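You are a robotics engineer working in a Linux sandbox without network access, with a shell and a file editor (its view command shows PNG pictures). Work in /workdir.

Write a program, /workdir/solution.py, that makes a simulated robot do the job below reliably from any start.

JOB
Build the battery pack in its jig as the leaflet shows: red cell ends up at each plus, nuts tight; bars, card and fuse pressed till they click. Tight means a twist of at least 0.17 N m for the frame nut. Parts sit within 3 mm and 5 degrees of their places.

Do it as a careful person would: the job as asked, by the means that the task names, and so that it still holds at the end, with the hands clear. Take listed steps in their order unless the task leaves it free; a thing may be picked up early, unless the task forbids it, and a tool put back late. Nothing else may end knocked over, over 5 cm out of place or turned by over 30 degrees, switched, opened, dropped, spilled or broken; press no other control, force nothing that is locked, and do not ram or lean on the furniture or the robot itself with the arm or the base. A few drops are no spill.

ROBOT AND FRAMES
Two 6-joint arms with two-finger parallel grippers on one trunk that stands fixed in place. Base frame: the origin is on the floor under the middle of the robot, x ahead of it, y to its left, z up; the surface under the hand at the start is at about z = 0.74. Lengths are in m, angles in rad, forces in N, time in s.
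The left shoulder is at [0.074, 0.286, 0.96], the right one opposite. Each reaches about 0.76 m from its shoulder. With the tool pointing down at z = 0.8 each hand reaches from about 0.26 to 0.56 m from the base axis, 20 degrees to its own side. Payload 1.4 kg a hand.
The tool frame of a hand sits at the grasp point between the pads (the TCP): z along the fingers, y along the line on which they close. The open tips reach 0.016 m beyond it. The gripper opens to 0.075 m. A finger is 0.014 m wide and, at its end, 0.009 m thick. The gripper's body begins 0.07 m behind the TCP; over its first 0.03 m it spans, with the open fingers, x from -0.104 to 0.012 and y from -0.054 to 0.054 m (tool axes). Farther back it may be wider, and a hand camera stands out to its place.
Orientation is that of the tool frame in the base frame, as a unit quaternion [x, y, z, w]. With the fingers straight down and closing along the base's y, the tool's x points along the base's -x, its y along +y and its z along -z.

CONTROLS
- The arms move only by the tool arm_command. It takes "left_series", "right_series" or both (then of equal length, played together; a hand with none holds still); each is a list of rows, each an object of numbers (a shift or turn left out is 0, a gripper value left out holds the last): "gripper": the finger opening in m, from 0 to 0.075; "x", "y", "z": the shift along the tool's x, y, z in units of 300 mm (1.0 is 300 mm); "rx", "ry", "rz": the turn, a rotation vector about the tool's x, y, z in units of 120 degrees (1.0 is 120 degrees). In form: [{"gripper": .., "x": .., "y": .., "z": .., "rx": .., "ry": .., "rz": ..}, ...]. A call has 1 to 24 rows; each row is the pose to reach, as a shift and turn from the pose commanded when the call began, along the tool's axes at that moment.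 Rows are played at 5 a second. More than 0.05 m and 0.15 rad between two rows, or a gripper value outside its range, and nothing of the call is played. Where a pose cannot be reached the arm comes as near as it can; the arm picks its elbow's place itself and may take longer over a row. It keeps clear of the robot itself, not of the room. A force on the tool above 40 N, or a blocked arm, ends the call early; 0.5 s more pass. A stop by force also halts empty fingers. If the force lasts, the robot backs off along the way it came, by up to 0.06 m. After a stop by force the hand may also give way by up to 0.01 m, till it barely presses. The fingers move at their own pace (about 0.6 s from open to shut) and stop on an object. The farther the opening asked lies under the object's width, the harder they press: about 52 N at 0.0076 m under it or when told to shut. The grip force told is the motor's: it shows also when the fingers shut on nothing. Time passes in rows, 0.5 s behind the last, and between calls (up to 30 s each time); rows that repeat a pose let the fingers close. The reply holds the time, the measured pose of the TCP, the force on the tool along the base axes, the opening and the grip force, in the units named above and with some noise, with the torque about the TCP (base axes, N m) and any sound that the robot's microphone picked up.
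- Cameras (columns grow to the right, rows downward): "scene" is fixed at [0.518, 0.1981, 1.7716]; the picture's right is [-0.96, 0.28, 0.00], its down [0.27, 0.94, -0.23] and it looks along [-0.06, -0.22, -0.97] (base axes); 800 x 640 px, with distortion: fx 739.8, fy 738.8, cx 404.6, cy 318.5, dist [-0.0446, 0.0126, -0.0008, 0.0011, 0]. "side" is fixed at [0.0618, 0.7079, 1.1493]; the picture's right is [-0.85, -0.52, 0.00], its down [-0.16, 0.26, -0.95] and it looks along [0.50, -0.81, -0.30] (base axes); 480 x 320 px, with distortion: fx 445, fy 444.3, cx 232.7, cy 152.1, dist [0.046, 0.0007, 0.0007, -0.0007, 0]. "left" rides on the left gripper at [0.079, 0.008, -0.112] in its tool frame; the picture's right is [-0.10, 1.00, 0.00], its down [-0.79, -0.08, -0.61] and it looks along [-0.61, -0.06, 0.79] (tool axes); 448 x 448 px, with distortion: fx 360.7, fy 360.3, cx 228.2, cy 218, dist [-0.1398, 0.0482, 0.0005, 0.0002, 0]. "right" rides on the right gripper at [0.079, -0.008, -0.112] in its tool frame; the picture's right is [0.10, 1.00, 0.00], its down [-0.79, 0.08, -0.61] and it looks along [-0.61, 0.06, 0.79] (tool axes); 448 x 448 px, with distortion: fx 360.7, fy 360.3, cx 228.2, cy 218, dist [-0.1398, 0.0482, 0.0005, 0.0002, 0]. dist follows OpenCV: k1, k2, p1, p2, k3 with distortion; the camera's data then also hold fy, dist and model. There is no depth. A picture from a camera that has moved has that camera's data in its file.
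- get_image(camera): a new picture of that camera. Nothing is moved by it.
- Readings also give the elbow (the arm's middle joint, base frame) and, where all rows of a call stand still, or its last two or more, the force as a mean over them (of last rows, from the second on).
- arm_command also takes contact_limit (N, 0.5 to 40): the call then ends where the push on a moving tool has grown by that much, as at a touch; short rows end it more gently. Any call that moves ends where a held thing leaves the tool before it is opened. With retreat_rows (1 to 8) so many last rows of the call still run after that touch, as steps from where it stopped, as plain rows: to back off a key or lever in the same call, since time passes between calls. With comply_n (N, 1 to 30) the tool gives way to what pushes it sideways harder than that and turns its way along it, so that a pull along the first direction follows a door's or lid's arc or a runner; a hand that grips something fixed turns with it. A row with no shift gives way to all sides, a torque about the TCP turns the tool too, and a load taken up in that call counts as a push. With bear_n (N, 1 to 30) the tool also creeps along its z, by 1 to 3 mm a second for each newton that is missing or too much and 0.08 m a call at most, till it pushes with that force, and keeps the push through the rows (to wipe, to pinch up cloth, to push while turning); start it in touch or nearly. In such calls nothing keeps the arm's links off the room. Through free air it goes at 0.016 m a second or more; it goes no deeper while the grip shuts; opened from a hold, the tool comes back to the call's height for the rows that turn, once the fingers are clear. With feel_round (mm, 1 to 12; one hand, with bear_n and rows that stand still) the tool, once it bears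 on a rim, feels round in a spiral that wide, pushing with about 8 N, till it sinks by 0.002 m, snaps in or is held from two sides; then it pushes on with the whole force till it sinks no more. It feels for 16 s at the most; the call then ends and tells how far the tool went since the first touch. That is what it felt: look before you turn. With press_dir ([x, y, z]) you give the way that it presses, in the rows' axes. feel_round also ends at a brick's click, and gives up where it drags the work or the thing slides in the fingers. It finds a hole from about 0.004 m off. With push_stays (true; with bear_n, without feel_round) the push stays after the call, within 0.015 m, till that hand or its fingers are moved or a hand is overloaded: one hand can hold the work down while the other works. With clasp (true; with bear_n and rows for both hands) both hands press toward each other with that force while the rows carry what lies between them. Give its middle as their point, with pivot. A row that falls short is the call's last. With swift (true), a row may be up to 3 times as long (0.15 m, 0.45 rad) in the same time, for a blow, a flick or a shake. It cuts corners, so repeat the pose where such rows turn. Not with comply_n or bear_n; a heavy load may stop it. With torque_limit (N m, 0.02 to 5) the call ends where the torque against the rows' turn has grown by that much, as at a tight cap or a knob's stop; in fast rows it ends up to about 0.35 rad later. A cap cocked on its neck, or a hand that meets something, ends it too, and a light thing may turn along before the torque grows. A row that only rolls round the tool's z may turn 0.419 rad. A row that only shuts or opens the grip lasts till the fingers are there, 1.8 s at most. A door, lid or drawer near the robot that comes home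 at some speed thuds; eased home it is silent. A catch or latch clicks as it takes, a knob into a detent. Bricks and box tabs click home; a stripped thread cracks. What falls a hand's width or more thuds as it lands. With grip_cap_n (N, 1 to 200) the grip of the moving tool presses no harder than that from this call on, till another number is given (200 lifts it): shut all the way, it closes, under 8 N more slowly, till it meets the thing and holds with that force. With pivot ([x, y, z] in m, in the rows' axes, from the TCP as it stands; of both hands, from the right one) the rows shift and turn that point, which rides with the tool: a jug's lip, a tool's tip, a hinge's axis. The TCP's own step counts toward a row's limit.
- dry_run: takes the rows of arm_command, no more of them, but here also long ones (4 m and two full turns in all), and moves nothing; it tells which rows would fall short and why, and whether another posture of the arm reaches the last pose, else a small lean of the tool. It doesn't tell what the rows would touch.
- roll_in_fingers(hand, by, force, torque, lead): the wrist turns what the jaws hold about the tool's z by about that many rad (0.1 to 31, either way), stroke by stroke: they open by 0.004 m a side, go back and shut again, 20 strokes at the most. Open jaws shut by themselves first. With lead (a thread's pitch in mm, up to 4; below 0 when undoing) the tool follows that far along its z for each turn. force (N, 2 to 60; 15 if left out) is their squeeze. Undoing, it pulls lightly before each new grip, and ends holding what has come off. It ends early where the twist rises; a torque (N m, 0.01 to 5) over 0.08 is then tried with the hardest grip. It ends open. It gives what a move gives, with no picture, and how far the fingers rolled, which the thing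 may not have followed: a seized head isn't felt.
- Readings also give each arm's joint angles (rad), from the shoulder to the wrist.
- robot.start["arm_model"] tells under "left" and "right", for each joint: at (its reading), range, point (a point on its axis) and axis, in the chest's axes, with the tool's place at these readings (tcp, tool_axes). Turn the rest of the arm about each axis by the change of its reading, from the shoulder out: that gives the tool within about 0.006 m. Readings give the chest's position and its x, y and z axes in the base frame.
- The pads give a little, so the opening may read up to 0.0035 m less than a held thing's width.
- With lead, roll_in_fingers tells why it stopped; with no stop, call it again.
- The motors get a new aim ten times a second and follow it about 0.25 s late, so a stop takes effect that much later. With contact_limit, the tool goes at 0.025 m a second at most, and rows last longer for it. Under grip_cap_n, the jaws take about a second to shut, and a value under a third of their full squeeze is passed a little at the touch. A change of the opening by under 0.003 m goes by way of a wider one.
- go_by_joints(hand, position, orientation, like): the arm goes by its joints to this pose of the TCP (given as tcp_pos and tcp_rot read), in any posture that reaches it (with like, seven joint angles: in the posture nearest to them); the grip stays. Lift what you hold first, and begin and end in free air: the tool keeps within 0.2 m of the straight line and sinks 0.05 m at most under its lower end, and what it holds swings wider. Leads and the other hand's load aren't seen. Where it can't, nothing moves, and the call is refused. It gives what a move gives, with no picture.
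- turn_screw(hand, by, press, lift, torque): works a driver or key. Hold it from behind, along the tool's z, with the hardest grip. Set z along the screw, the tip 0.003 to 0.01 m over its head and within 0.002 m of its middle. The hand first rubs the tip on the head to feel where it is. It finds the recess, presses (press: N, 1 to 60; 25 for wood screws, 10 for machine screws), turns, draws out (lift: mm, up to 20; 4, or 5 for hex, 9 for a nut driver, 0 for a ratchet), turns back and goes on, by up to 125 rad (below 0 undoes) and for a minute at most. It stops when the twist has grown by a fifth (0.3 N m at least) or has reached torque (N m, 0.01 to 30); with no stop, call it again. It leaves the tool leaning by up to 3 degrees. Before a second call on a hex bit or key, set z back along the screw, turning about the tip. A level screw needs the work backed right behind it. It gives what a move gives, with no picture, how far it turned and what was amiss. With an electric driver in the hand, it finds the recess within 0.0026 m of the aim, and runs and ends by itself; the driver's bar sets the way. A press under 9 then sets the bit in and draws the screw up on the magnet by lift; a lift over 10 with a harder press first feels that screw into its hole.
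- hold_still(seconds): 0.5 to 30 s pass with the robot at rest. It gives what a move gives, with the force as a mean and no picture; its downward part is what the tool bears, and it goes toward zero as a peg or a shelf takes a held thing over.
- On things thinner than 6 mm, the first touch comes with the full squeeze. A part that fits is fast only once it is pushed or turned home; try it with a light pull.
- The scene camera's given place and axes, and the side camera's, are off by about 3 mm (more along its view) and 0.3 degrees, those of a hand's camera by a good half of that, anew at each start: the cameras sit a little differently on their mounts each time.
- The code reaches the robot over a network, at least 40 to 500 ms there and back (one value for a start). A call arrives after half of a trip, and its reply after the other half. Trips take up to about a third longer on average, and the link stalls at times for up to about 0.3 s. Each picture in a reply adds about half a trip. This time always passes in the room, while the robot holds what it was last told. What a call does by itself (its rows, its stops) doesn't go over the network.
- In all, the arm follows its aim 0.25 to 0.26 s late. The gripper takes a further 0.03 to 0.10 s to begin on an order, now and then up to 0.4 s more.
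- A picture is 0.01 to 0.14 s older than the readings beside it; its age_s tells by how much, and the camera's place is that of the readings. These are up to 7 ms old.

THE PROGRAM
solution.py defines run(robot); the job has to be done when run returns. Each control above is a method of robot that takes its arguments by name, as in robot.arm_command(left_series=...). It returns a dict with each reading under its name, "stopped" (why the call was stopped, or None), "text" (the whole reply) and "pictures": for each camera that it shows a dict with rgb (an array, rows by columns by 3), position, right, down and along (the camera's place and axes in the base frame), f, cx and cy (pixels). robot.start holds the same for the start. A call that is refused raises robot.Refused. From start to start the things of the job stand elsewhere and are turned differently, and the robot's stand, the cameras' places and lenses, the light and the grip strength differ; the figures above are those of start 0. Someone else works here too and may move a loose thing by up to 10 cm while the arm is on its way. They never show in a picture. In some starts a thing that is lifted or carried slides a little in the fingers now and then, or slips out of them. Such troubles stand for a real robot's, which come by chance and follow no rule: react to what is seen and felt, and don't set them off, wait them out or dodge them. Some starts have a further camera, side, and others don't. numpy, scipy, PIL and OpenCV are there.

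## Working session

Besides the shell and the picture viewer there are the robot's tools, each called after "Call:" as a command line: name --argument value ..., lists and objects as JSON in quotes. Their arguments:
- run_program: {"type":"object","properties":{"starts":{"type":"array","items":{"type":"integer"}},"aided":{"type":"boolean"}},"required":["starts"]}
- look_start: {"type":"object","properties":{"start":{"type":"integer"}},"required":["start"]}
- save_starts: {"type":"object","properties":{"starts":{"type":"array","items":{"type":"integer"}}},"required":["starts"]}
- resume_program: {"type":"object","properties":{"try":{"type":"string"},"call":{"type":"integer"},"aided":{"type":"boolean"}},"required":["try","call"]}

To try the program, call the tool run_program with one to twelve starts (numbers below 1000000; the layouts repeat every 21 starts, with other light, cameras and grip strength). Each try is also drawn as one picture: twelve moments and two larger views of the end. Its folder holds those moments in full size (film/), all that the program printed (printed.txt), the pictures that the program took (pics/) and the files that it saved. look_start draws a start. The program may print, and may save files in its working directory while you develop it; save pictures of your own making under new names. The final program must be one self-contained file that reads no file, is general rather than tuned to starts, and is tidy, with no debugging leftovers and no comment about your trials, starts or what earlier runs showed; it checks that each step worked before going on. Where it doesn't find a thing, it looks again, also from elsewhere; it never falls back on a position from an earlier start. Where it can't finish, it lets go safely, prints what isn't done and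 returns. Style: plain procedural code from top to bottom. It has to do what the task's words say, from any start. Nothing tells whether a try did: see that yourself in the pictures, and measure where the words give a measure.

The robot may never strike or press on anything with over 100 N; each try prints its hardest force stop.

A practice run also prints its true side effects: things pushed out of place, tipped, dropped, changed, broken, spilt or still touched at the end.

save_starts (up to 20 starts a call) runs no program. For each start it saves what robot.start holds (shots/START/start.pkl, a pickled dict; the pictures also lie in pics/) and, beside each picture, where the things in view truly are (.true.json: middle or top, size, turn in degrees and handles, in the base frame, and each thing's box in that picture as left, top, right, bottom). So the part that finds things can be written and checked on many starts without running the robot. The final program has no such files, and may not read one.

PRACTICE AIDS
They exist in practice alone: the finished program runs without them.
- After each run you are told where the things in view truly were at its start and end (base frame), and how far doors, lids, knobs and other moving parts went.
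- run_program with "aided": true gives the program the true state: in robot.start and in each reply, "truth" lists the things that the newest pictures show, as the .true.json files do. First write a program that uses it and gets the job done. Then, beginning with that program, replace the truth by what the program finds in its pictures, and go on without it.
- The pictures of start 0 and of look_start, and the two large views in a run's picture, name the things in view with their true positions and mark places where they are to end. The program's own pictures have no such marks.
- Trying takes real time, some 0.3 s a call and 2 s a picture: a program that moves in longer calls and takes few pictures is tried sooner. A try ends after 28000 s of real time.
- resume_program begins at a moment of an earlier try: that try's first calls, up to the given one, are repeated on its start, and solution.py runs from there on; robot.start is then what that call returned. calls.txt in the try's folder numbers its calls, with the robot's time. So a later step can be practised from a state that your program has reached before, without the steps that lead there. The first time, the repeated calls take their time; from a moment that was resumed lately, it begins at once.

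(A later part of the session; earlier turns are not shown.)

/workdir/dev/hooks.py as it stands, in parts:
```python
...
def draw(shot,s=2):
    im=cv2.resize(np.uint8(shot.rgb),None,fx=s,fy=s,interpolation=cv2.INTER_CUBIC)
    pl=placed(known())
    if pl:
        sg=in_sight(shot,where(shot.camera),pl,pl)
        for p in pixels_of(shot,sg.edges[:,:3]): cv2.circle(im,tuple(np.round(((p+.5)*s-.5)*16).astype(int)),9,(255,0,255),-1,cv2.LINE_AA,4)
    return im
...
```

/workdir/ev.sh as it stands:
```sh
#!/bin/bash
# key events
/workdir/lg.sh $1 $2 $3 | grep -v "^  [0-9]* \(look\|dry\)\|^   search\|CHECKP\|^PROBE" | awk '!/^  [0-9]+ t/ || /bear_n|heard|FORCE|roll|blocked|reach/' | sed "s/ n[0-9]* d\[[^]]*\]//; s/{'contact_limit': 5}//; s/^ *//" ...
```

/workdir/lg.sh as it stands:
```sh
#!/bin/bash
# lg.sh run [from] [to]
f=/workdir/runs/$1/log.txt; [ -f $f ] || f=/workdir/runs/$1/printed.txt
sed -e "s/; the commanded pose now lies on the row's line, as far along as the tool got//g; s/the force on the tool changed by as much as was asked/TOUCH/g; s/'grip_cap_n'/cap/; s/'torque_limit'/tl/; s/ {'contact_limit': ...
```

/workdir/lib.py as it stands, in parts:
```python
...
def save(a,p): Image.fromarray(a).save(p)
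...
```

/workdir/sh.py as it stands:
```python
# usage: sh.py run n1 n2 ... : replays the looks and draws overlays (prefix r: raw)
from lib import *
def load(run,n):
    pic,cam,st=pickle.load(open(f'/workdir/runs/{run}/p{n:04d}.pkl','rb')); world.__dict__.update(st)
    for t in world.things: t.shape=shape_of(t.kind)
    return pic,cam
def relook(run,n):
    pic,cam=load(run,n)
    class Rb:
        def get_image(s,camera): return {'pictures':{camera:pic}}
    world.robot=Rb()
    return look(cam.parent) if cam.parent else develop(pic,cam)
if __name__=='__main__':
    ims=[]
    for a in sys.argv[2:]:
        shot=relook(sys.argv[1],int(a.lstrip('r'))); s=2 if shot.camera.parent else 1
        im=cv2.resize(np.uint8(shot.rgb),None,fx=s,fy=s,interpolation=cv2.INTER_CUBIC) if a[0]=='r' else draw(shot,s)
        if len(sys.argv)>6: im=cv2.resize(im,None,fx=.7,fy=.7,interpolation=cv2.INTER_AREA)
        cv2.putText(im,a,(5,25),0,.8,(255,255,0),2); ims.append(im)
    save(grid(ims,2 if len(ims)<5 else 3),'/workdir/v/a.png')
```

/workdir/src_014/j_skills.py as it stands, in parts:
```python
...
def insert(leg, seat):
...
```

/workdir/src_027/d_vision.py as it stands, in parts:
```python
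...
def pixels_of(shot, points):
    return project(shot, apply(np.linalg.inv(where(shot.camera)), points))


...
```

```bash
cd /workdir; for r in runs/028_start*; do echo "== $r"; ./ev.sh $(basename $r) | sed -n '1,/SEAT hold/p' | grep -v "^[0-9]" | cut -c1-110; done | head -190
```

```text
== runs/028_start0
PICK w56 to jig lean 0.00 holder left at[519.7 78.5 736.7] cost 1.0 legs 1 pitch 25/25 pad[0.0 0 11.0]
AIM [0.0 0]
lower holder [0.3 -0.1 9.2] -> [-1.1 0.3 1.3][0.3 -0.5 -0.3]
in? False holder out 3.5 [-0.6 -0.5 2.3][0.5 -0.4 -0.2]
AIM [-1.3 0]
lower holder [-1.1 0.1 10.0] -> [-1.8 0.1 9.1][0.1 0.1 -0.4]
bear_down holder [-1.8 0.1 9.1] -> [-0.3 -1.2 1.8][-0.6 -0.1 -0.4]
bear_down holder [-0.3 -1.2 1.8] -> [-2.7 0.8 1.2][0.2 0.3 0.1]
in? False holder out 3.4 [-1.3 0.9 2.6][0.3 0.2 0.4]
AIM [1.3 0]
lower holder [1.0 0.2 9.2] -> [-0.1 -4.3 5.3][-1.1 0.4 0]
bear_down holder [-0.1 -4.3 5.3] -> [-1.7 -6.1 4.7][-1.9 1.1 0.2]
bear_down holder [-1.7 -6.1 4.7] -> [-1.3 -7.6 4.8][-2.0 0.4 -0.2]
bear_down holder [-1.3 -7.6 4.8] -> [-3.5 -6.6 4.6][-2.1 1.4 0]
in? False holder out 9.9 [-1.5 -6.4 6.2][-1.4 1.2 0.2]
AIM [0.0 1.2]
lower holder [0.4 1.1 9.1] -> [0.8 1.6 8.6][0.0 -0.4 0]
bear_down holder [0.8 1.6 8.6] -> [-0.5 1.8 8.0][-0.5 0 0.1]
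bear_down holder [-0.5 1.8 8.0] -> [1.8 2.6 2.4][0.2 -0.3 0]
bear_down holder [1.8 2.6 2.4] -> [-1.4 -0.6 1.2][-0.8 0.7 0.1]
SLID holder 1.4
in? False holder out 4.6 [0.1 -0.4 3.0][0.6 0.7 0.2]
AIM [0.0 -1.2]
lower holder [0.4 -1.2 9.3] -> [-0.8 -4.7 5.5][-1.1 0.2 -0.3]
bear_down holder [-0.8 -4.7 5.5] -> [-2.1 -6.2 4.9][-1.3 1.0 -0.1]
bear_down holder [-2.1 -6.2 4.9] -> [1.0 -7.9 6.1][-1.5 -0.3 -0.1]
bear_down holder [1.0 -7.9 6.1] -> [-2.9 -13.4 5.4][-2.7 1.2 0.2]
SLID holder 1.4
in? False holder out 9.5 [-1.6 -13.8 6.2][-1.3 1.1 0.5]
TROUBLE the holder does not go into its place
CLEAR HANDS
TROUBLE there is no room to put the holder down
LOSE holder [407.7 -79.8 768.9]
PICK w56 to jig lean 0.00 holder right at[409.0 -83.1 748.1] cost 0.8 legs 1 pitch 5/5 pad[0.0 0 14.0]
AIM [0.0 0]
SLID holder 1.4
lower holder [1.2 1.7 10.2] -> [0.6 0 8.2][-0.1 -0.3 0.3]
bear_down holder [0.6 0 8.2] -> [0.3 2.3 7.2][0.8 0.1 0.3]
bear_down holder [0.3 2.3 7.2] -> [0.3 0 2.7][0.3 0.3 0.3]
bear_down holder [0.3 0 2.7] -> [1.3 -1.2 2.7][-0.1 -0.5 0.1]
in? True holder out 2.2 [-0.3 -1.2 2.1][0.0 -0.2 0.6]
in? True holder out 1.1 [0.7 -0.2 0.7][0.0 0.6 0.2]
SEAT hold 370 real 826
== runs/028_start14
PICK w56 to jig lean 0.00 holder right at[462.0 7.4 736.3] cost 0.7 legs 1 pitch 20/20 pad[0.0 0 11.0]
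AIM [0.0 0]
lower holder [1.5 0.3 10.1] -> [1.5 -0.6 6.6][-0.4 0.1 0]
bear_down holder [1.5 -0.6 6.6] -> [0.3 -1.5 0.8][-0.6 0.1 -0.5]
in? True holder out 1.2 [-0.6 -0.9 1.1][0.0 0.1 0]
in? True holder out 1.2 [-0.5 -1.6 0.8][0.1 0.4 -0.1]
SEAT hold 112 real 378
== runs/028_start22
PICK w56 to jig lean 0.00 holder left at[494.1 180.9 739.4] cost 0.2 legs 1 pitch 10/10 pad[0.0 0 11.0]
AIM [0.0 0]
lower holder [-0.2 -0.1 8.5] -> [-0.1 -0.1 0.6][0.2 0 0]
in? True holder out 1.0 [0.6 0.3 0.8][0.0 -0.1 0]
in? True holder out 0.8 [0.4 0.6 0.5][0 0.4 0.1]
SEAT hold 100 real 380
== runs/028_start23
leaflet front 646 -54.0 [-114  228]
PICK w56 to jig lean 0.00 holder left at[483.8 224.5 734.3] cost 0.2 legs 1 pitch 10/10 pad[0.0 0 11.0]
AIM [0.0 0]
lower holder [-1.0 1.3 8.1] -> [-0.6 0 7.2][0.2 0.1 0]
bear_down holder [-0.6 0 7.2] -> [-0.6 0 7.9][0.0 0 0.2]
bear_down holder [-0.6 0 7.9] -> [4.8 0.5 7.0][0.6 -1.5 0.4]
bear_down holder [4.8 0.5 7.0] -> [7.6 -0.9 6.3][0.2 -1.8 0.1]
in? False holder out 9.1 [11.2 -0.7 7.4][0.3 -2.2 0.2]
AIM [-1.3 0]
lower holder [-1.6 0.5 9.2] -> [-1.9 0.1 2.0][0 -0.1 -0.3]
in? True holder out 2.3 [-0.5 0.1 2.1][0 -0.2 -0.4]
in? True holder out 0.7 [-0.3 0.5 0.6][0.0 0.1 -0.3]
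SEAT hold 183 real 458
== runs/028_start29
PICK w56 to jig lean 0.00 holder left at[438.1 40.6 737.8] cost 0.6 legs 1 pitch 20/20 pad[0.0 0 11.0]
AIM [0.0 0]
lower holder [0.5 0.1 8.9] -> [0.6 0.7 8.0][0.5 0.1 0.1]
bear_down holder [0.6 0.7 8.0] -> [1.6 -1.6 2.6][-0.5 0.3 0.2]
bear_down holder [1.6 -1.6 2.6] -> [1.3 -1.9 2.4][-0.3 0.1 0.3]
bear_down holder [1.3 -1.9 2.4] -> [-1.3 -1.4 1.7][-0.3 0.5 0]
in? True holder out 1.1 [0.6 0.1 0.7][-0.1 0.5 0.1]
in? True holder out 1.0 [-1.1 1.4 0.5][0.1 0.7 0.1]
SEAT hold 142 real 410
== runs/028_start30
PICK w56 to jig lean 0.00 holder left at[503.6 246.9 738.3] cost 0.3 legs 1 pitch 10/10 pad[0.0 0 11.0]
AIM [0.0 0]
lower holder [-0.4 -0.2 8.6] -> [-0.4 0.1 0.4][0.3 0.1 0]
in? True holder out 1.1 [0.4 -0.8 0.6][0.2 0 -0.1]
in? True holder out 1.0 [0.2 -0.7 0.5][-0.1 0.5 0]
SEAT hold 104 real 370
== runs/028_start31
PICK w56 to jig lean 0.00 holder left at[463.7 147.1 736.7] cost 0.3 legs 1 pitch 15/15 pad[0.0 0 11.0]
TROUBLE the holder slipped out of the fingers
CLEAR HANDS
LOSE holder [398.4 18.6 835.3]
PICK w56 to jig lean 0.00 holder left at[457.1 122.0 736.8] cost 0.4 legs 1 pitch 15/15 pad[0.0 0 11.0]
AIM [0.0 0]
lower holder [0 -0.2 9.7] -> [0.2 -1.6 6.7][-0.1 0 0.1]
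bear_down holder [0.2 -1.6 6.7] -> [-1.3 -2.8 5.8][-0.4 0.5 0.7]
bear_down holder [-1.3 -2.8 5.8] -> [-0.2 -5.8 5.3][-1.0 0.1 1.0]
bear_down holder [-0.2 -5.8 5.3] -> [-1.1 -3.1 5.7][-0.6 0.5 0.9]
in? False holder out 8.2 [1.5 -3.0 5.2][-1.3 0.2 1.2]
AIM [-1.3 0]
lower holder [-1.2 0.2 8.6] -> [-1.9 1.5 6.8][0.5 0.1 0]
bear_down holder [-1.9 1.5 6.8] -> [-2.7 0 0.6][-0.2 0.6 -0.1]
in? True holder out 0.9 [-0.1 -0.3 0.7][0.0 0.4 0.2]
in? True holder out 0.8 [-1.2 0.9 0.4][0.1 0.4 0]
SEAT hold 190 real 501
== runs/028_start35
PICK w56 to jig lean 0.00 holder right at[467.5 0.1 738.4] cost 0.7 legs 1 pitch 20/20 pad[0.0 0 11.0]
AIM [0.0 0]
lower holder [0.2 -0.3 8.8] -> [0.1 0.5 0.1][-0.1 -0.3 0]
in? True holder out 1.4 [0.2 1.2 0.9][0.1 -0.4 0]
in? True holder out 1.2 [0.3 0.1 0.8][0.1 0.4 0.1]
SEAT hold 98 real 288
== runs/028_start4
PICK w56 to jig lean 0.00 holder left at[499.5 174.9 739.0] cost 0.6 legs 1 pitch 15/15 pad[0.0 0 11.0]
AIM [0.0 0]
SLID holder 1.4
lower holder [0 0.5 9.1] -> [0.2 0.8 7.4][0.1 0 0.4]
bear_down holder [0.2 0.8 7.4] -> [-1.3 0 0.3][-0.4 0.4 0]
in? True holder out 1.0 [-0.8 -0.7 0.6][-0.1 0.4 0.1]
in? True holder out 0.8 [-1.1 0.3 0.4][0.1 0.3 0]
SEAT hold 110 real 394
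== runs/028_start5
PICK w56 to jig lean 0.00 holder left at[470.7 93.1 738.2] cost 0.4 legs 1 pitch 15/15 pad[0.0 0 11.0]
AIM [0.0 0]
lower holder [0.8 -1.4 11.9] -> [-0.1 -0.8 7.5][0.1 -0.1 -0.1]
bear_down holder [-0.1 -0.8 7.5] -> [-1.2 1.4 -0.4][0.2 0.4 0]
in? True holder out 0.8 [-0.8 0.4 0.5][0.0 0.4 0.1]
in? True holder out 0.7 [-1.2 0.8 0.5][0.0 0.3 0]
SEAT hold 109 real 383
== runs/028_start7
PICK w56 to jig lean 0.00 holder left at[474.6 123.8 737.7] cost 0.4 legs 1 pitch 15/15 pad[0.0 0 11.0]
AIM [0.0 0]
lower holder [-1.1 0.5 8.9] -> [0.4 0.2 1.2][0.1 0.1 0.2]
in? True holder out 1.8 [0.4 0 1.5][0.1 0.2 0]
in? True holder out 1.0 [0.4 0.5 0.7][0.1 0.3 0.2]
SEAT hold 102 real 324
== runs/028_start8
PICK w56 to jig lean 0.00 holder left at[442.3 48.6 738.4] cost 0.6 legs 1 pitch 20/20 pad[0.0 0 11.0]
AIM [0.0 0]
lower holder [-0.5 1.4 8.9] -> [-1.3 1.3 7.6][0 -0.1 -0.4]
bear_down holder [-1.3 1.3 7.6] -> [-2.1 -3.8 4.7][-1.3 0.2 -0.7]
bear_down holder [-2.1 -3.8 4.7] -> [1.1 -4.4 5.6][-1.3 -0.5 -0.1]
bear_down holder [1.1 -4.4 5.6] -> [-2.0 -8.1 4.4][-2.3 0.2 -0.1]
in? False holder out 9.0 [-1.5 -8.5 4.4][-2.1 0.3 0.2]
AIM [-1.3 0]
lower holder [-2.3 -0.4 8.9] -> [-1.9 -1.1 7.9][-0.3 0.1 -0.1]
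bear_down holder [-1.9 -1.1 7.9] -> [-3.1 -5.4 5.2][-1.3 0.2 -0.6]
bear_down holder [-3.1 -5.4 5.2] -> [-1.6 -7.5 5.6][-1.7 -0.3 -1.3]
bear_down holder [-1.6 -7.5 5.6] -> [-3.1 -12.5 4.3][-2.9 0.1 -1.1]
SLID holder 1.4
in? False holder out 8.5 [-3.5 -12.4 4.9][-1.6 0.5 -1.4]
AIM [1.3 0]
lower holder [1.5 1.2 8.9] -> [0.7 3.8 5.9][1.1 0.3 0]
bear_down holder [0.7 3.8 5.9] -> [-1.1 0.7 3.9][0.4 1.0 0.2]
bear_down holder [-1.1 0.7 3.9] -> [1.7 -0.5 1.9][0.1 -0.2 -0.3]
bear_down holder [1.7 -0.5 1.9] -> [-0.5 -0.4 0.3][0.0 0.6 0.1]
in? True holder out 1.4 [-0.7 -0.2 0.9][0.1 0.6 0.2]
in? True holder out 0.9 [-1.1 1.2 0.6][0.1 0 -0.1]
SEAT hold 194 real 486
```

```bash
cd /workdir; for r in runs/01[4-9]_* runs/02[0-8]_*; do f=$r/log.txt; [ -f $f ] || f=$r/printed.txt; n=$(grep -c "^PICK" $f); s=$(grep -B12 "slipped out" $f | awk '/^DROP/{d=1} /slipped out/{ if(!d) printf "%s;", $0; d=0}' | sed 's/TROUBLE //g; s/ slipped out of the fingers//g; s/the //g'); echo "$(basename $r) picks=$n $s"; done | column -c 200
```

```text
bash: column: command not found
```

```bash
cd /workdir; ./lg.sh 028_start30 86 112 | cut -c1-220; ls runs/028_start30 | head -80 | tr '\n' ' '; cat sh2.py
```

```text
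  86 t194 r n16 d[32.7 190.2 73.5] got[33.8 191.2 74.4] F[2.3 1.0 0.4] gap14.6  
DROP yellow bar [421.6 -59.9 850.8]
  87 t196 r n3 d[0.0 0 0] got[-0.3 0.5 -0.1] F[-0.8 0.2 -0.1] gap23.6   heard: thud
  88 t197 r n3 d[0.0 0 0] got[-0.7 0.1 -0.3] F[1.4 1.6 -0.3] gap0.0  
TROUBLE the yellow bar slipped out of the fingers
CLEAR HANDS
LOSE yellow bar [420.6 -59.3 850.4]
  89 t199 r n3 d[0.0 0 0] got[0.2 -0.2 -0.1] F[0.3 -0.7 -0.9] gap22.1  
  91 t204 r n16 d[-221.6 -453.4 108.5] got[-218.9 -455.2 106.5] F[0.5 -1.9 0.2] gap22.1  
   search yellow bar 1.25 None [((1.21), '[442.0 -90.0 755.3]', (-1.0)), ((1.01), '[369.5 -60.8 766.4]', (-1.0))]
   search blue bar 1.25 None [((1.21), '[446.0 28.0 738.9]', (1.0)), ((1.2), '[420.0 -98.0 755.3]', (-1.0))]
   search yellow bar 1 True [((1.21), '[442.0 -90.0 755.3]', (-1.0)), ((1.01), '[369.5 -60.8 766.4]', (-1.0))]
   search blue bar 1 True [((1.21), '[446.0 28.0 738.9]', (1.0)), ((1.08), '[438.4 24.9 746.8]', (0.0))]
DRAG True yellow bar right [441.0 -90.2 755.3] shift [6.8 -22.0 0] z [ 0.09 -0.15 -0.98] x [-0.49  0.85 -0.17]
  94 t241 r n16 d[237.7 422.5 -173.4] got[235.6 422.7 -171.3] F[-0.5 -0.1 1.7] gap0.0  
  95 look r hand [0.2 0 0 0 -0.1 0.2] yellow bar 0.61/0.88[8.4 1.2 0 0 0 8.7] minus cell 0.82/0.87[0.2 -0.4 0 -0.3 -0.3 0]
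  96 t243 r n4 d[2.7 -8.4 -22.2] got[2.6 -10.8 -23.0] F[-3.8 -1.1 0.3] gap0.0  
  97 look r hand [1.2 0.4 -0.2 -0.1 0 -0.1] cell rack 0.69/0.85[0.5 0.1 0 0 0 0.1] card rack 0.86/0.55[0.6 0.2 0 0 0 0.1] yellow bar 0.64/0.92[0.4 -0.5 0 0 0 0.4] fuse 0.88/0.82[0 -0.6 0.1 -0.1 0 0]
  98 t246 r n3 d[0.8 0.5 -16.0] got[1.1 0 -14.7] F[-0.3 -0.2 4.1] gap0.0  
  99 t247 r n7 d[0 0.1 -7.9] got[0.0 -0.1 0.4] F[-2.3 -1.2 2.1] gap0.0 TOUCH TOUCH
  100 t249 r n7 d[0 0.1 -8.3] got[-0.1 0.1 -2.8] F[2.4 1.8 -1.1] gap0.0 TOUCH TOUCH
  101 t250 r n5 d[0.0 0.1 -5.5] got[0.1 0.4 -3.8] F[0.6 -0.1 0.6] gap0.0 
  102 t256 r n24 d[6.7 -21.7 -0.2] got[2.9 -6.0 -11.2] F[-0.7 5.0 9.5] gap0.0 {'bear_n': 6} 
  103 t257 r n3 d[1.5 14.0 7.5] got[0.6 1.1 1.4] F[-0.3 1.0 1.6] gap0.0  
  104 t259 r n3 d[0.1 -0.2 25.0] got[5.2 -0.9 23.6] F[1.7 0.6 -1.8] gap0.0  
  105 look r hand [1.2 -0.1 0.4 0 0.1 0.1] yellow bar 0.72/0.70[-12.8 6.1 0 0 0.1 -3.1]
   search yellow bar 1.05 True [((1.24), '[440.0 -92.0 755.2]', (-1.0)), ((1.15), '[452.0 -90.0 755.2]', (-1.0))]
DRAG True yellow bar right [439.2 -91.6 755.2] shift [4.5 -22.6 0] z [ 0. -0. -1.] x [-0.5   0.87 -0.  ]
  107 t268 r n4 d[-13.3 15.5 27.6] got[-12.1 12.6 31.3] F[1.7 0.5 0] gap0.0  
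  108 look r hand [-0.3 -0.9 0.9 0.2 -0.1 0.1] yellow bar 0.59/0.50[-0.7 -0.5 0 0 0 -1.2]
  109 t270 r n4 d[-0.2 4.6 -23.0] got[-0.2 4.9 -23.0] F[0.3 0.5 2.6] gap0.0  
  110 look r hand [-0.5 0.5 -0.6 -0.1 0 0.2] 
  111 t272 r n3 d[-0.9 -0.5 -17.4] got[-0.7 -1.4 -4.0] F[-1.4 -5.9 27.8] gap0.0  
TROUBLE the right hand is held up
CLEAR HANDS
  112 t274 r n4 d[0.2 -0.4 40.0] got[-1.2 0 22.7] F[0.3 0.8 -1.6] gap0.0  
DRAG True yellow bar right [439.4 -91.0 755.5] shift [4.9 -22.5 0] z [ 0. -0. -1.] x [-0.34  0.94 -0.  ]
calls.txt film film.png log.txt p0003.pkl p0005.pkl p0007.pkl p0009.pkl p0012.pkl p0014.pkl p0016.pkl p0017.pkl p0020.pkl p0023.pkl p0029.pkl p0032.pkl p0036.pkl p0039.pkl p0040.pkl p0043.pkl p0045.pkl p0055.pkl p0057.pkl p0058.pkl p0060.pkl p0062.pkl p0066.pkl p0068.pkl p0075.pkl p0076.pkl p0079.pkl p0081.pkl p0090.pkl p0092.pkl p0093.pkl p0095.pkl p0097.pkl p0105.pkl p0106.pkl p0108.pkl p0110.pkl p0113.pkl p0115.pkl p0117.pkl p0120.pkl p0122.pkl p0124.pkl p0127.pkl p0129.pkl p0131.pkl p0134.pkl p0136.pkl p0138.pkl p0141.pkl p0143.pkl p0145.pkl p0148.pkl p0150.pkl p0152.pkl p0155.pkl p0158.pkl p0160.pkl p0171.pkl p0173.pkl p0174.pkl p0176.pkl p0178.pkl p0186.pkl p0188.pkl p0189.pkl p0191.pkl p0193.pkl p0198.pkl p0200.pkl p0202.pkl p0204.pkl p0206.pkl p0208.pkl p0215.pkl p0217.pkl # crops round a part: sh2.py run kind size n...
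from sh import *
ims=[]; size=int(sys.argv[3])
for a in sys.argv[4:]:
    shot=relook(sys.argv[1],int(a)); c=[t for t in world.things if t.kind==sys.argv[2]]; t=min(c,key=lambda t:length(where(t)[:3,3]-where(shot.camera.parent or world.table)[:3,3])); s=max(2,round(440/size))
    p=np.clip(pixels_of(shot,apply(where(t),t.shape.middle)[None])[0],size/2,np.array(shot.rgb.shape[1::-1])-size/2); x,y=np.int32((p-size/2)*s)
    raw=cv2.resize(np.uint8(shot.rgb),None,fx=s,fy=s,interpolation=cv2.INTER_CUBIC); ov=draw(shot,s)
    im=np.vstack([i[y:y+size*s,x:x+size*s] for i in (raw,ov)]).copy(); cv2.putText(im,a,(5,25),0,.8,(255,255,0),2); ims.append(im)
save(grid(ims,4),'/workdir/v/a.png')
```

```bash
cd /workdir; export OMP_NUM_THREADS=1; for r in runs/01[4-9]_* runs/02[0-8]_*; do f=$r/log.txt; [ -f $f ] || f=$r/printed.txt; n=$(grep -c "^PICK" $f); s=$(grep -B12 "slipped out" $f | awk '/^DROP/{d=1} /slipped out/{ if(!d) printf "%s;", $0; d=0}' | sed 's/TROUBLE //g; s/ slipped out of the fingers//g; s/the //g'); echo -n "$(basename $r) $n $s | "; done; python sh2.py 028_start30 "yellow bar" 200 95 105 110 122
```

```text
014_start10 6  | 014_start2 7  | 014_start9 19  | 015_start2 0  | 015_start9 0  | 016_start21 4  | 016_start22 5 card;card; | 016_start23 3  | 016_start24 6  | 016_start30 6  | 016_start38 7  | 017_start22 0  | 018_start21 4  | 018_start23 4  | 018_start26 3  | 018_start28 3  | 019_start21 4 fuse;fuse; | 019_start23 4  | 019_start26 3  | 019_start44 5  | 020_start42 5  | 020_start44 4  | 020_start45 2  | 020_start47 3  | 020_start49 5  | 020_start52 4  | 021_start50 1  | 021_start56 1  | 022_start63 32 plus cell;nut;nut; | 022_start66 13 frame; | 022_start67 27  | 022_start70 34  | 022_start71 23  | 022_start80 32  | 023_start67 4  | 023_start85 3  | 023_start86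 3  | 024_start106 15  | 024_start107 20 minus cell;frame; | 024_start109 23  | 024_start112 18  | 024_start113 16  | 024_start114 19  | 024_start117 20  | 024_start120 18  | 024_start122 13  | 024_start124 22  | 025_start8 0  | 026_start8 0  | 027_start8 0  | 028_start0 6  | 028_start14 2  | 028_start22 9  | 028_start23 3  | 028_start29 6  | 028_start30 10  | 028_start31 5 holder; | 028_start35 5  | 028_start4 4  | 028_start5 3  | 028_start7 6  | 028_start8 5  | 
```

View /workdir/v/a.png

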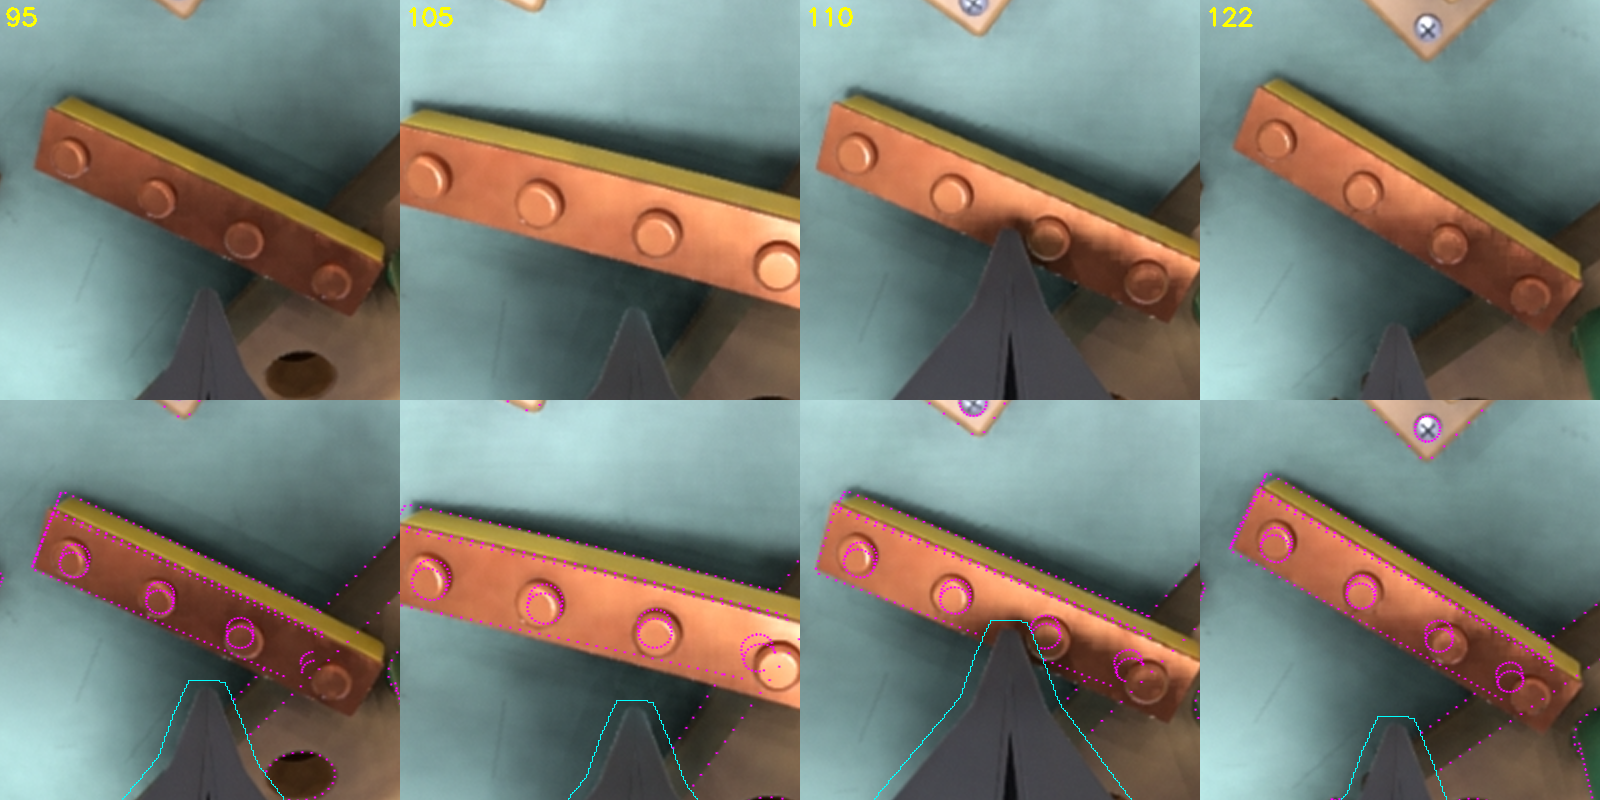

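```bash
cd /workdir; export OMP_NUM_THREADS=1; cat sh.py; ./lg.sh 028_start31 128 175 | cut -c1-200 | grep -v "^  [0-9]* t" | head -50; ls runs/028_start31 | tail -22 | tr '\n' ' '; ./lg.sh 028_start30 168 200 | cut -c1-200 | grep -v "^  [0-9]* t"
```

```text
# usage: sh.py run n1 n2 ... : replays the looks and draws overlays (prefix r: raw)
from lib import *
def load(run,n):
    pic,cam,st=pickle.load(open(f'/workdir/runs/{run}/p{n:04d}.pkl','rb')); world.__dict__.update(st)
    for t in world.things: t.shape=shape_of(t.kind)
    return pic,cam
def relook(run,n):
    pic,cam=load(run,n)
    class Rb:
        def get_image(s,camera): return {'pictures':{camera:pic}}
    world.robot=Rb()
    return look(cam.parent) if cam.parent else develop(pic,cam)
if __name__=='__main__':
    ims=[]
    for a in sys.argv[2:]:
        shot=relook(sys.argv[1],int(a.lstrip('r'))); s=2 if shot.camera.parent else 1
        im=cv2.resize(np.uint8(shot.rgb),None,fx=s,fy=s,interpolation=cv2.INTER_CUBIC) if a[0]=='r' else draw(shot,s)
        if len(sys.argv)>6: im=cv2.resize(im,None,fx=.7,fy=.7,interpolation=cv2.INTER_AREA)
        cv2.putText(im,a,(5,25),0,.8,(255,255,0),2); ims.append(im)
    save(grid(ims,2 if len(ims)<5 else 3),'/workdir/v/a.png')
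  131 look r hand [0.4 -0.3 1.2 0 0.2 0.1] frame 0.91/0.85[0 -0.8 -0.1 -0.2 0.1 -0.1]
PUT frame [460.0 60.0 736.6]
  133 look r hand [0.1 -1.1 -1.3 0 0 0.1] frame 0.92/0.86[0 -0.1 0 0 0 0]
      lower frame [-0.9 -0.4 4.5] -> [-0.7 0 0.2][0.1 0.1 0.2]
  140 look r hand [1.2 -1.2 0.9 0 0.1 0.2] frame 0.80/0.80[8.3 -2.6 0 0 0 1.1]
SEAT fram 186 real 864
PICK w6 to holder lean 0.00 card right at[487.7 -315.1 740.8] cost 2.3 legs 1 pitch 10/10 pad[0.0 0 34.0]
  144 look r hand [-0.8 -0.8 1.2 0.1 -0.1 0.2] card 0.59/0.83[-1.0 0.1 -0.1 -0.1 0.9 -0.2]
  146 look r hand [0.0 -0.5 -0.2 0.1 -0.1 0.1] 
DROP card [386.3 -147.5 865.0]
TROUBLE the card slipped out of the fingers
CLEAR HANDS
LOSE card [386.0 -147.1 865.0]
   search card 1.25 True [((1.31), '[444.1 -135.0 740.0]', (0.0)), ((1.29), '[416.0 -158.5 739.6]', (0.0))]
LOSE card [445.7 -136.2 740.0]
TROUBLE the card cannot be reached
CLEAR HANDS
   search card 1.25 None [((1.09), '[436.1 -125.0 740.0]', (0.0)), ((1.07), '[425.9 -171.0 739.6]', (0.0))]
   search card 1 True [((1.09), '[436.1 -125.0 740.0]', (0.0)), ((1.07), '[425.9 -171.0 739.6]', (0.0))]
LOSE card [437.3 -126.1 740.0]
TROUBLE the card cannot be reached
CLEAR HANDS
   search card 1.25 None [((1.07), '[425.9 -171.0 739.6]', (0.0)), ((0.94), '[404.0 -166.5 740.0]', (0.0))]
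   search card 1 True [((1.07), '[425.9 -171.0 739.6]', (0.0)), ((0.94), '[404.0 -166.5 740.0]', (0.0))]
LOSE card [423.2 -167.8 739.6]
TROUBLE the card cannot be reached
CLEAR HANDS
   search card 1.25 None [((1.06), '[425.9 -171.0 739.6]', (0.0)), ((0.95), '[404.0 -166.5 740.0]', (0.0))]
   search card 1 True [((1.06), '[425.9 -171.0 739.6]', (0.0)), ((0.95), '[404.0 -166.5 740.0]', (0.0))]
LOSE card [423.3 -167.8 739.6]
TROUBLE the card cannot be reached
CLEAR HANDS
   search card 1.25 True [((1.31), '[446.1 -137.0 740.0]', (0.0)), ((1.08), '[425.9 -171.0 739.6]', (0.0))]
LOSE card [446.2 -137.0 740.0]
TROUBLE the card cannot be reached
CLEAR HANDS
   search card 1.25 True [((1.31), '[446.1 -137.0 739.9]', (0.0)), ((1.09), '[425.9 -171.0 739.6]', (0.0))]
LOSE card [446.2 -137.0 739.9]
TROUBLE the card cannot be reached
CLEAR HANDS
   search card 1.25 True [((1.31), '[446.1 -137.0 739.9]', (0.0)), ((1.08), '[425.9 -171.0 739.5]', (0.0))]
LOSE card [446.3 -137.1 739.9]
TROUBLE the card cannot be reached
CLEAR HANDS
hold 190, fram 186, CAP real 1202
p0159.pkl p0160.pkl p0161.pkl p0162.pkl p0163.pkl p0164.pkl p0165.pkl p0166.pkl p0167.pkl p0168.pkl p0169.pkl p0170.pkl p0171.pkl p0172.pkl p0173.pkl p0174.pkl p0175.pkl p0176.pkl p0177.pkl pics printed.txt solution.py TROUBLE the red bar slipped out of the fingers
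CLEAR HANDS
LOSE red bar [384.9 196.5 862.8]
   search red bar 1.25 True [((1.33), '[462.0 238.0 738.6]', (1.0)), ((1.07), '[455.0 248.5 746.5]', (0.0))]
PICK w16 to holder lean 0.00 red bar left at[461.6 239.5 738.6] cost 0.3 legs 1 pitch 5/5 pad[0.0 0 15.0]
  176 look l hand [0.2 -0.4 0 0 -0.1 0.2] 
  178 look l hand [-0.3 0.9 -0.1 0 -0.1 -0.1] 
LOSE red bar [461.6 239.5 738.5]
TROUBLE the fingers missed the red bar
CLEAR HANDS
   search red bar 1.25 None [((1.04), '[472.0 246.0 738.5]', (1.0)), ((0.95), '[393.1 19.4 757.5]', (0.0))]
   search red bar 1 True [((1.04), '[472.0 246.0 738.6]', (1.0)), ((0.95), '[393.1 19.4 757.6]', (0.0))]
PICK w16 to holder lean 0.00 red bar left at[469.9 244.5 738.6] cost 1.1 legs 1 pitch -5/-5 pad[0.0 0 15.0]
  191 look l hand [-0.4 -0.1 0 0 -0.1 0] red bar 0.42/0.92[1.5 7.8 0 0 0 -1.0]
  193 look l hand [-0.3 0.3 -0.5 0 -0.1 -0.1] 
LOSE red bar [462.7 241.2 738.5]
TROUBLE the fingers missed the red bar
CLEAR HANDS
   search red bar 1.25 None [((0.93), '[393.1 19.4 757.5]', (0.0)), ((0.91), '[332.5 181.1 772.9]', (-1.0))]
   search red bar 1 None [((0.93), '[393.1 19.4 757.5]', (0.0)), ((0.91), '[332.5 181.1 772.9]', (-1.0))]
```

```bash
cd /workdir; export OMP_NUM_THREADS=1; cat > /tmp/x.py <<'E'
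import sys; sys.path.insert(0,'/workdir')
from sh import *
shot=relook('028_start31',160)
im=draw(shot,2); raw=cv2.resize(np.uint8(shot.rgb),None,fx=2,fy=2,interpolation=cv2.INTER_CUBIC)
p=(pixels_of(shot,np.array([[430,-140,740.]]))[0]*2).astype(int)
a=np.hstack([i[p[1]-200:p[1]+200,p[0]-200:p[0]+200] for i in (raw,im)])
shot=relook('028_start30',178)
b=np.hstack([cv2.resize(i,(400,400)) for i in (np.uint8(shot.rgb),draw(shot,2))])
save(cv2.resize(np.vstack([a,b]),None,fx=1.5,fy=1.5),'/workdir/v/a.png')
E
python /tmp/x.py; ./lg.sh 028_start30 176 200 | cut -c1-200 | head -12
```

```text
  176 look l hand [0.2 -0.4 0 0 -0.1 0.2] 
  177 t391 l n4 d[-0.7 -1.0 -20.5] got[-1.7 -1.0 -19.2] F[0.1 -0.2 0.6] gap29.9  
  178 look l hand [-0.3 0.9 -0.1 0 -0.1 -0.1] 
  179 t393 l n4 d[1.3 -1.0 -21.4] got[3.1 -0.8 -23.1] F[-2.0 0.3 0.7] gap29.9  
  180 t394 l n2 d[-1.7 -0.1 1.6] got[-1.7 -0.1 0] F[2.7 0.1 -0.4] gap29.9  
  181 t396 l n2 d[0.0 0 1.6] got[-0.5 -0.9 0.8] F[3.5 -1.1 -0.6] gap29.9  
  182 t397 l n2 d[0.6 0.9 0.8] got[0.1 0.8 0.1] F[0.7 0.5 -1.0] gap29.9  
  183 t398 l n3 d[0.0 0 0] got[0.3 -0.3 0.5] F[-0.3 -0.3 -0.7] gap18.8  
  184 t400 l n3 d[0 0 0] got[1.4 1.1 1.4] F[2.4 -0.1 -0.8] gap29.6  
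LOSE red bar [461.6 239.5 738.5]
TROUBLE the fingers missed the red bar
CLEAR HANDS
```

View /workdir/v/a.png

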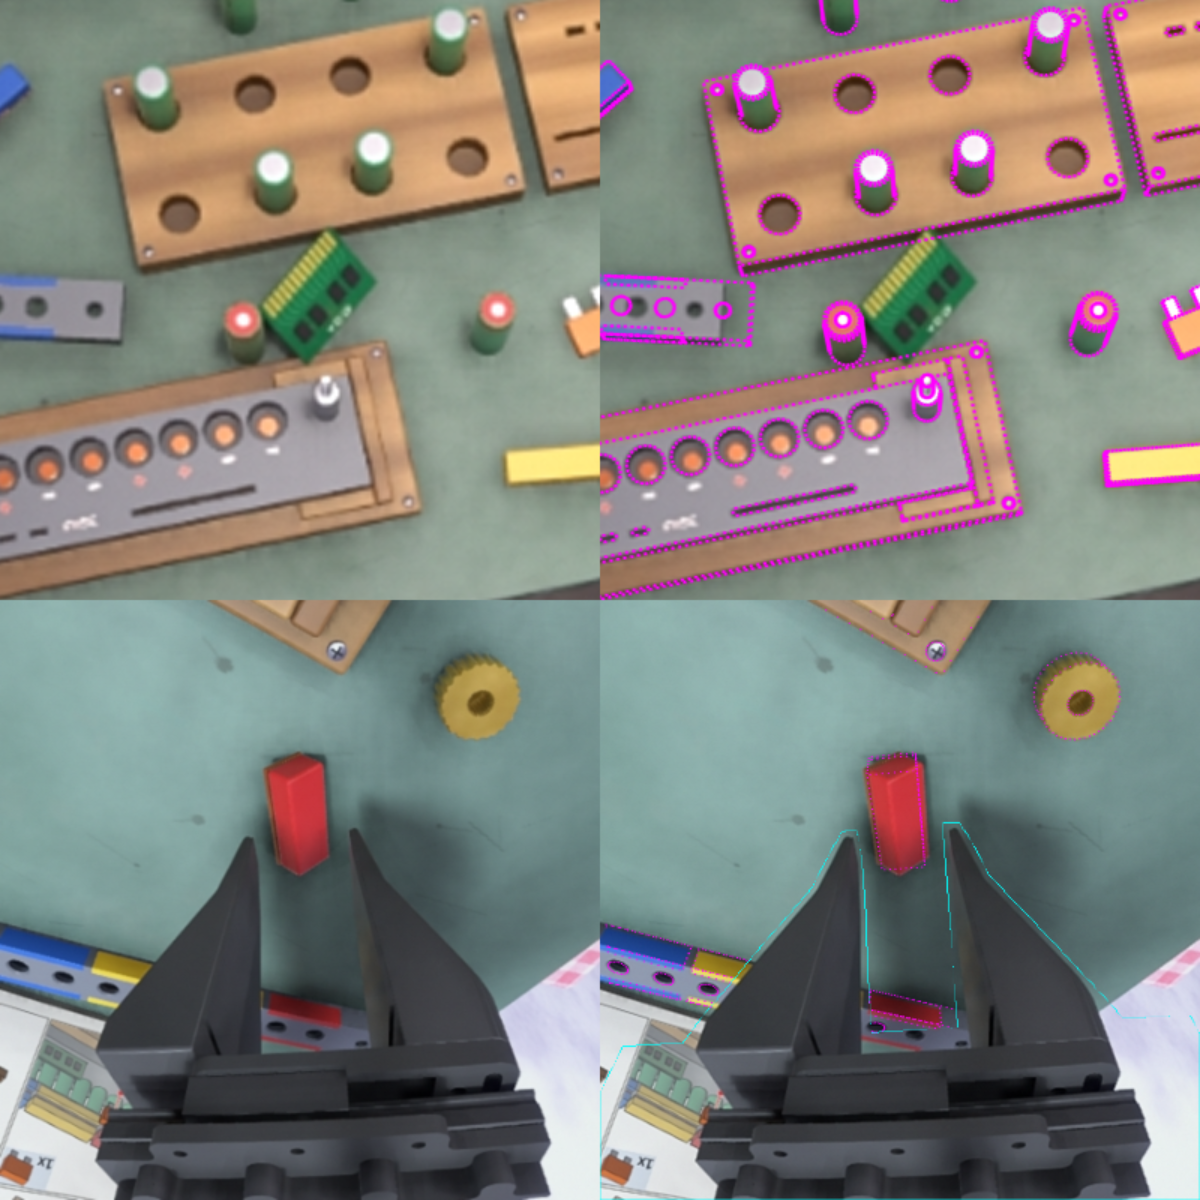

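```bash
cd /workdir; export OMP_NUM_THREADS=1; grep "search\|DROP" runs/028_start22/log.txt | sed 's/np.float64//g' | cut -c1-170; n=$(ls runs/028_start22/p0*.pkl | tail -1 | sed 's/.*p0*//; s/.pkl//'); echo $n; cat > /tmp/x.py <<E
import sys; sys.path.insert(0,'/workdir')
from sh import *
shot=relook('028_start22',$n)
im=draw(shot,2); raw=cv2.resize(np.uint8(shot.rgb),None,fx=2,fy=2,interpolation=cv2.INTER_CUBIC)
p=(pixels_of(shot,np.array([[450,-60,740.]]))[0]*2).astype(int)
a=np.vstack([i[p[1]-280:p[1]+280,p[0]-560:p[0]+560] for i in (raw,im)])
save(a,'/workdir/v/a.png')
E
python /tmp/x.py; cat lib.py
```

```text
DROP plus cell [430.4 -182.8 839.3]
   search plus cell 1.25 True [((1.45), '[416.5 -178.4 748.4]', (0.0)), ((0.94), '[369.1 -3.2 768.3]', (1.0))]
DROP plus cell [436.4 11.6 842.3]
   search plus cell 1.25 True [((1.27), '[452.6 -27.0 749.0]', (0.0)), ((0.91), '[368.8 -24.7 770.0]', (1.0))]
DROP minus cell [493.4 -144.0 839.2]
   search minus cell 1.25 True [((1.32), '[491.0 -142.4 770.8]', (0.0)), ((0.95), '[366.2 -95.0 838.7]', (1.0))]
DROP minus cell [486.5 -89.3 841.6]
   search minus cell 1.25 True [((1.28), '[527.2 -128.2 770.9]', (0.0)), ((1.1), '[437.9 -266.1 749.1]', (0.0))]
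   search minus cell 1.25 None [((1.09), '[437.9 -266.1 749.1]', (0.0)), ((0.91), '[366.2 -95.0 839.0]', (1.0))]
   search minus cell 1 True [((1.09), '[437.9 -266.1 749.1]', (0.0)), ((0.91), '[366.2 -95.0 839.0]', (1.0))]
kl
import pickle,time,sys,os,glob
def source(parts):
    return ''.join(open(f'/workdir/src/{p}.py').read() for p in parts)
PARTS=['a_geom','col']+sorted(os.path.basename(p)[:-3] for p in glob.glob('/workdir/src/[b-y]_*.py'))
for p in PARTS: exec(compile(open(f'/workdir/src/{p}.py').read(),p+'.py','exec'))
from PIL import Image
np.set_printoptions(linewidth=200,suppress=True,precision=2)
def save(a,p): Image.fromarray(a).save(p)
def grid(ims,n):
    h=max(i.shape[0] for i in ims); w=max(i.shape[1] for i in ims)
    out=np.zeros((h*((len(ims)+n-1)//n),w*n,3),np.uint8)
    for k,i in enumerate(ims): out[(k//n)*h:(k//n)*h+i.shape[0],(k%n)*w:(k%n)*w+i.shape[1]]=i
    return out
def getviews(run):
    L,s=pickle.load(open(f'/workdir/runs/{run}/log.pkl','rb')); V=[]
    for l in L:
        if 'pic' in l[2]:
            c=dict(l[2]['pic']); c['name']=l[1]['camera']; c['state']=l[2]['state']; V.append(c)
    return V,s
def logged(c):
    for a in world.arms:
        note_pose(a,camera_pose(c)@np.linalg.inv(a.mount) if a.name==c['name'] else read_pose(c['state'],a.name)); a.gap=1000*c['state'][a.name+'_finger_gap']
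    return develop(c,world.scene if c['name']=='scene' else [a for a in world.arms if a.name==c['name']][0].camera)
def draw(shot,s=2,extra=()):
    im=cv2.resize(np.uint8(shot.rgb),None,fx=s,fy=s,interpolation=cv2.INTER_CUBIC)
    cs,_=cv2.findContours(cv2.resize(shot.mask,None,fx=s,fy=s),cv2.RETR_LIST,cv2.CHAIN_APPROX_NONE); cv2.drawContours(im,cs,-1,(0,255,255),1)
    pl=placed(known())+list(extra)
    if pl:
        sg=in_sight(shot,where(shot.camera),pl,pl)
        for p in pixels_of(shot,sg.edges[:,:3]): cv2.circle(im,tuple(np.round(((p+.5)*s-.5)*16).astype(int)),9,(255,0,255),-1,cv2.LINE_AA,4)
    return im
def logrun(k): return getviews(f'008_start{k}' if k<12 else f'009_start{k}')Traceback (most recent call last):
  File "/tmp/x.py", line 3, in <module>
    shot=relook('028_start22',kl)
                              ^^
NameError: name 'kl' is not defined
```

View /workdir/v/a.png

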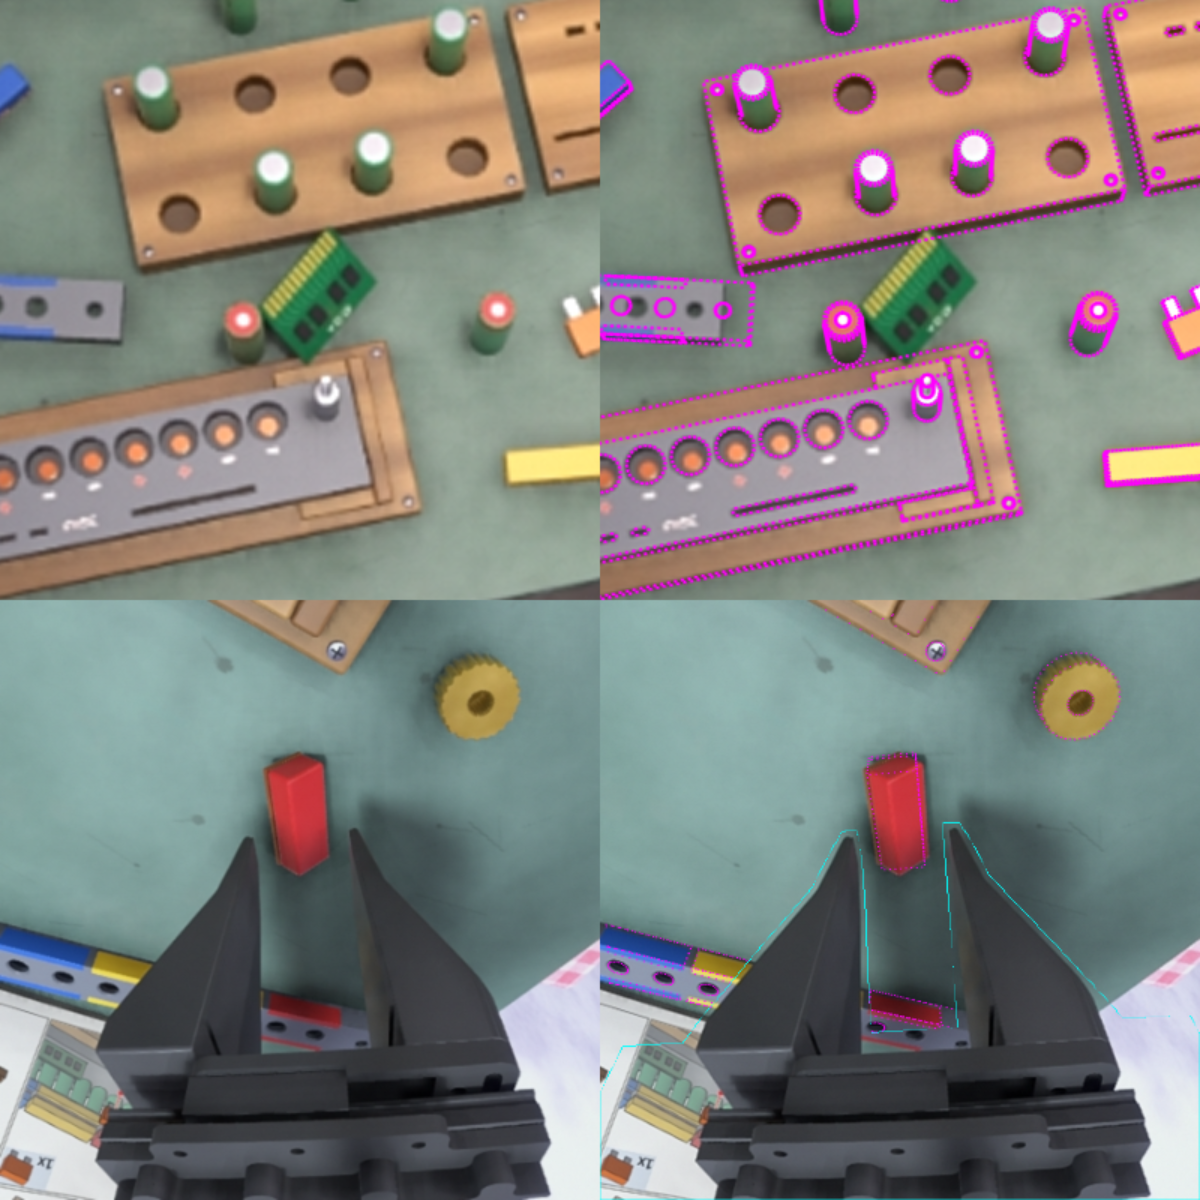

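```bash
cd /workdir; export OMP_NUM_THREADS=1; n=$(ls runs/028_start22/p0*.pkl | tail -1 | grep -o 'p0[0-9]*' | sed 's/p0*//'); echo $n; sed -i "s/,kl)/,$n)/" /tmp/x.py; python /tmp/x.py
```

```text
205
```

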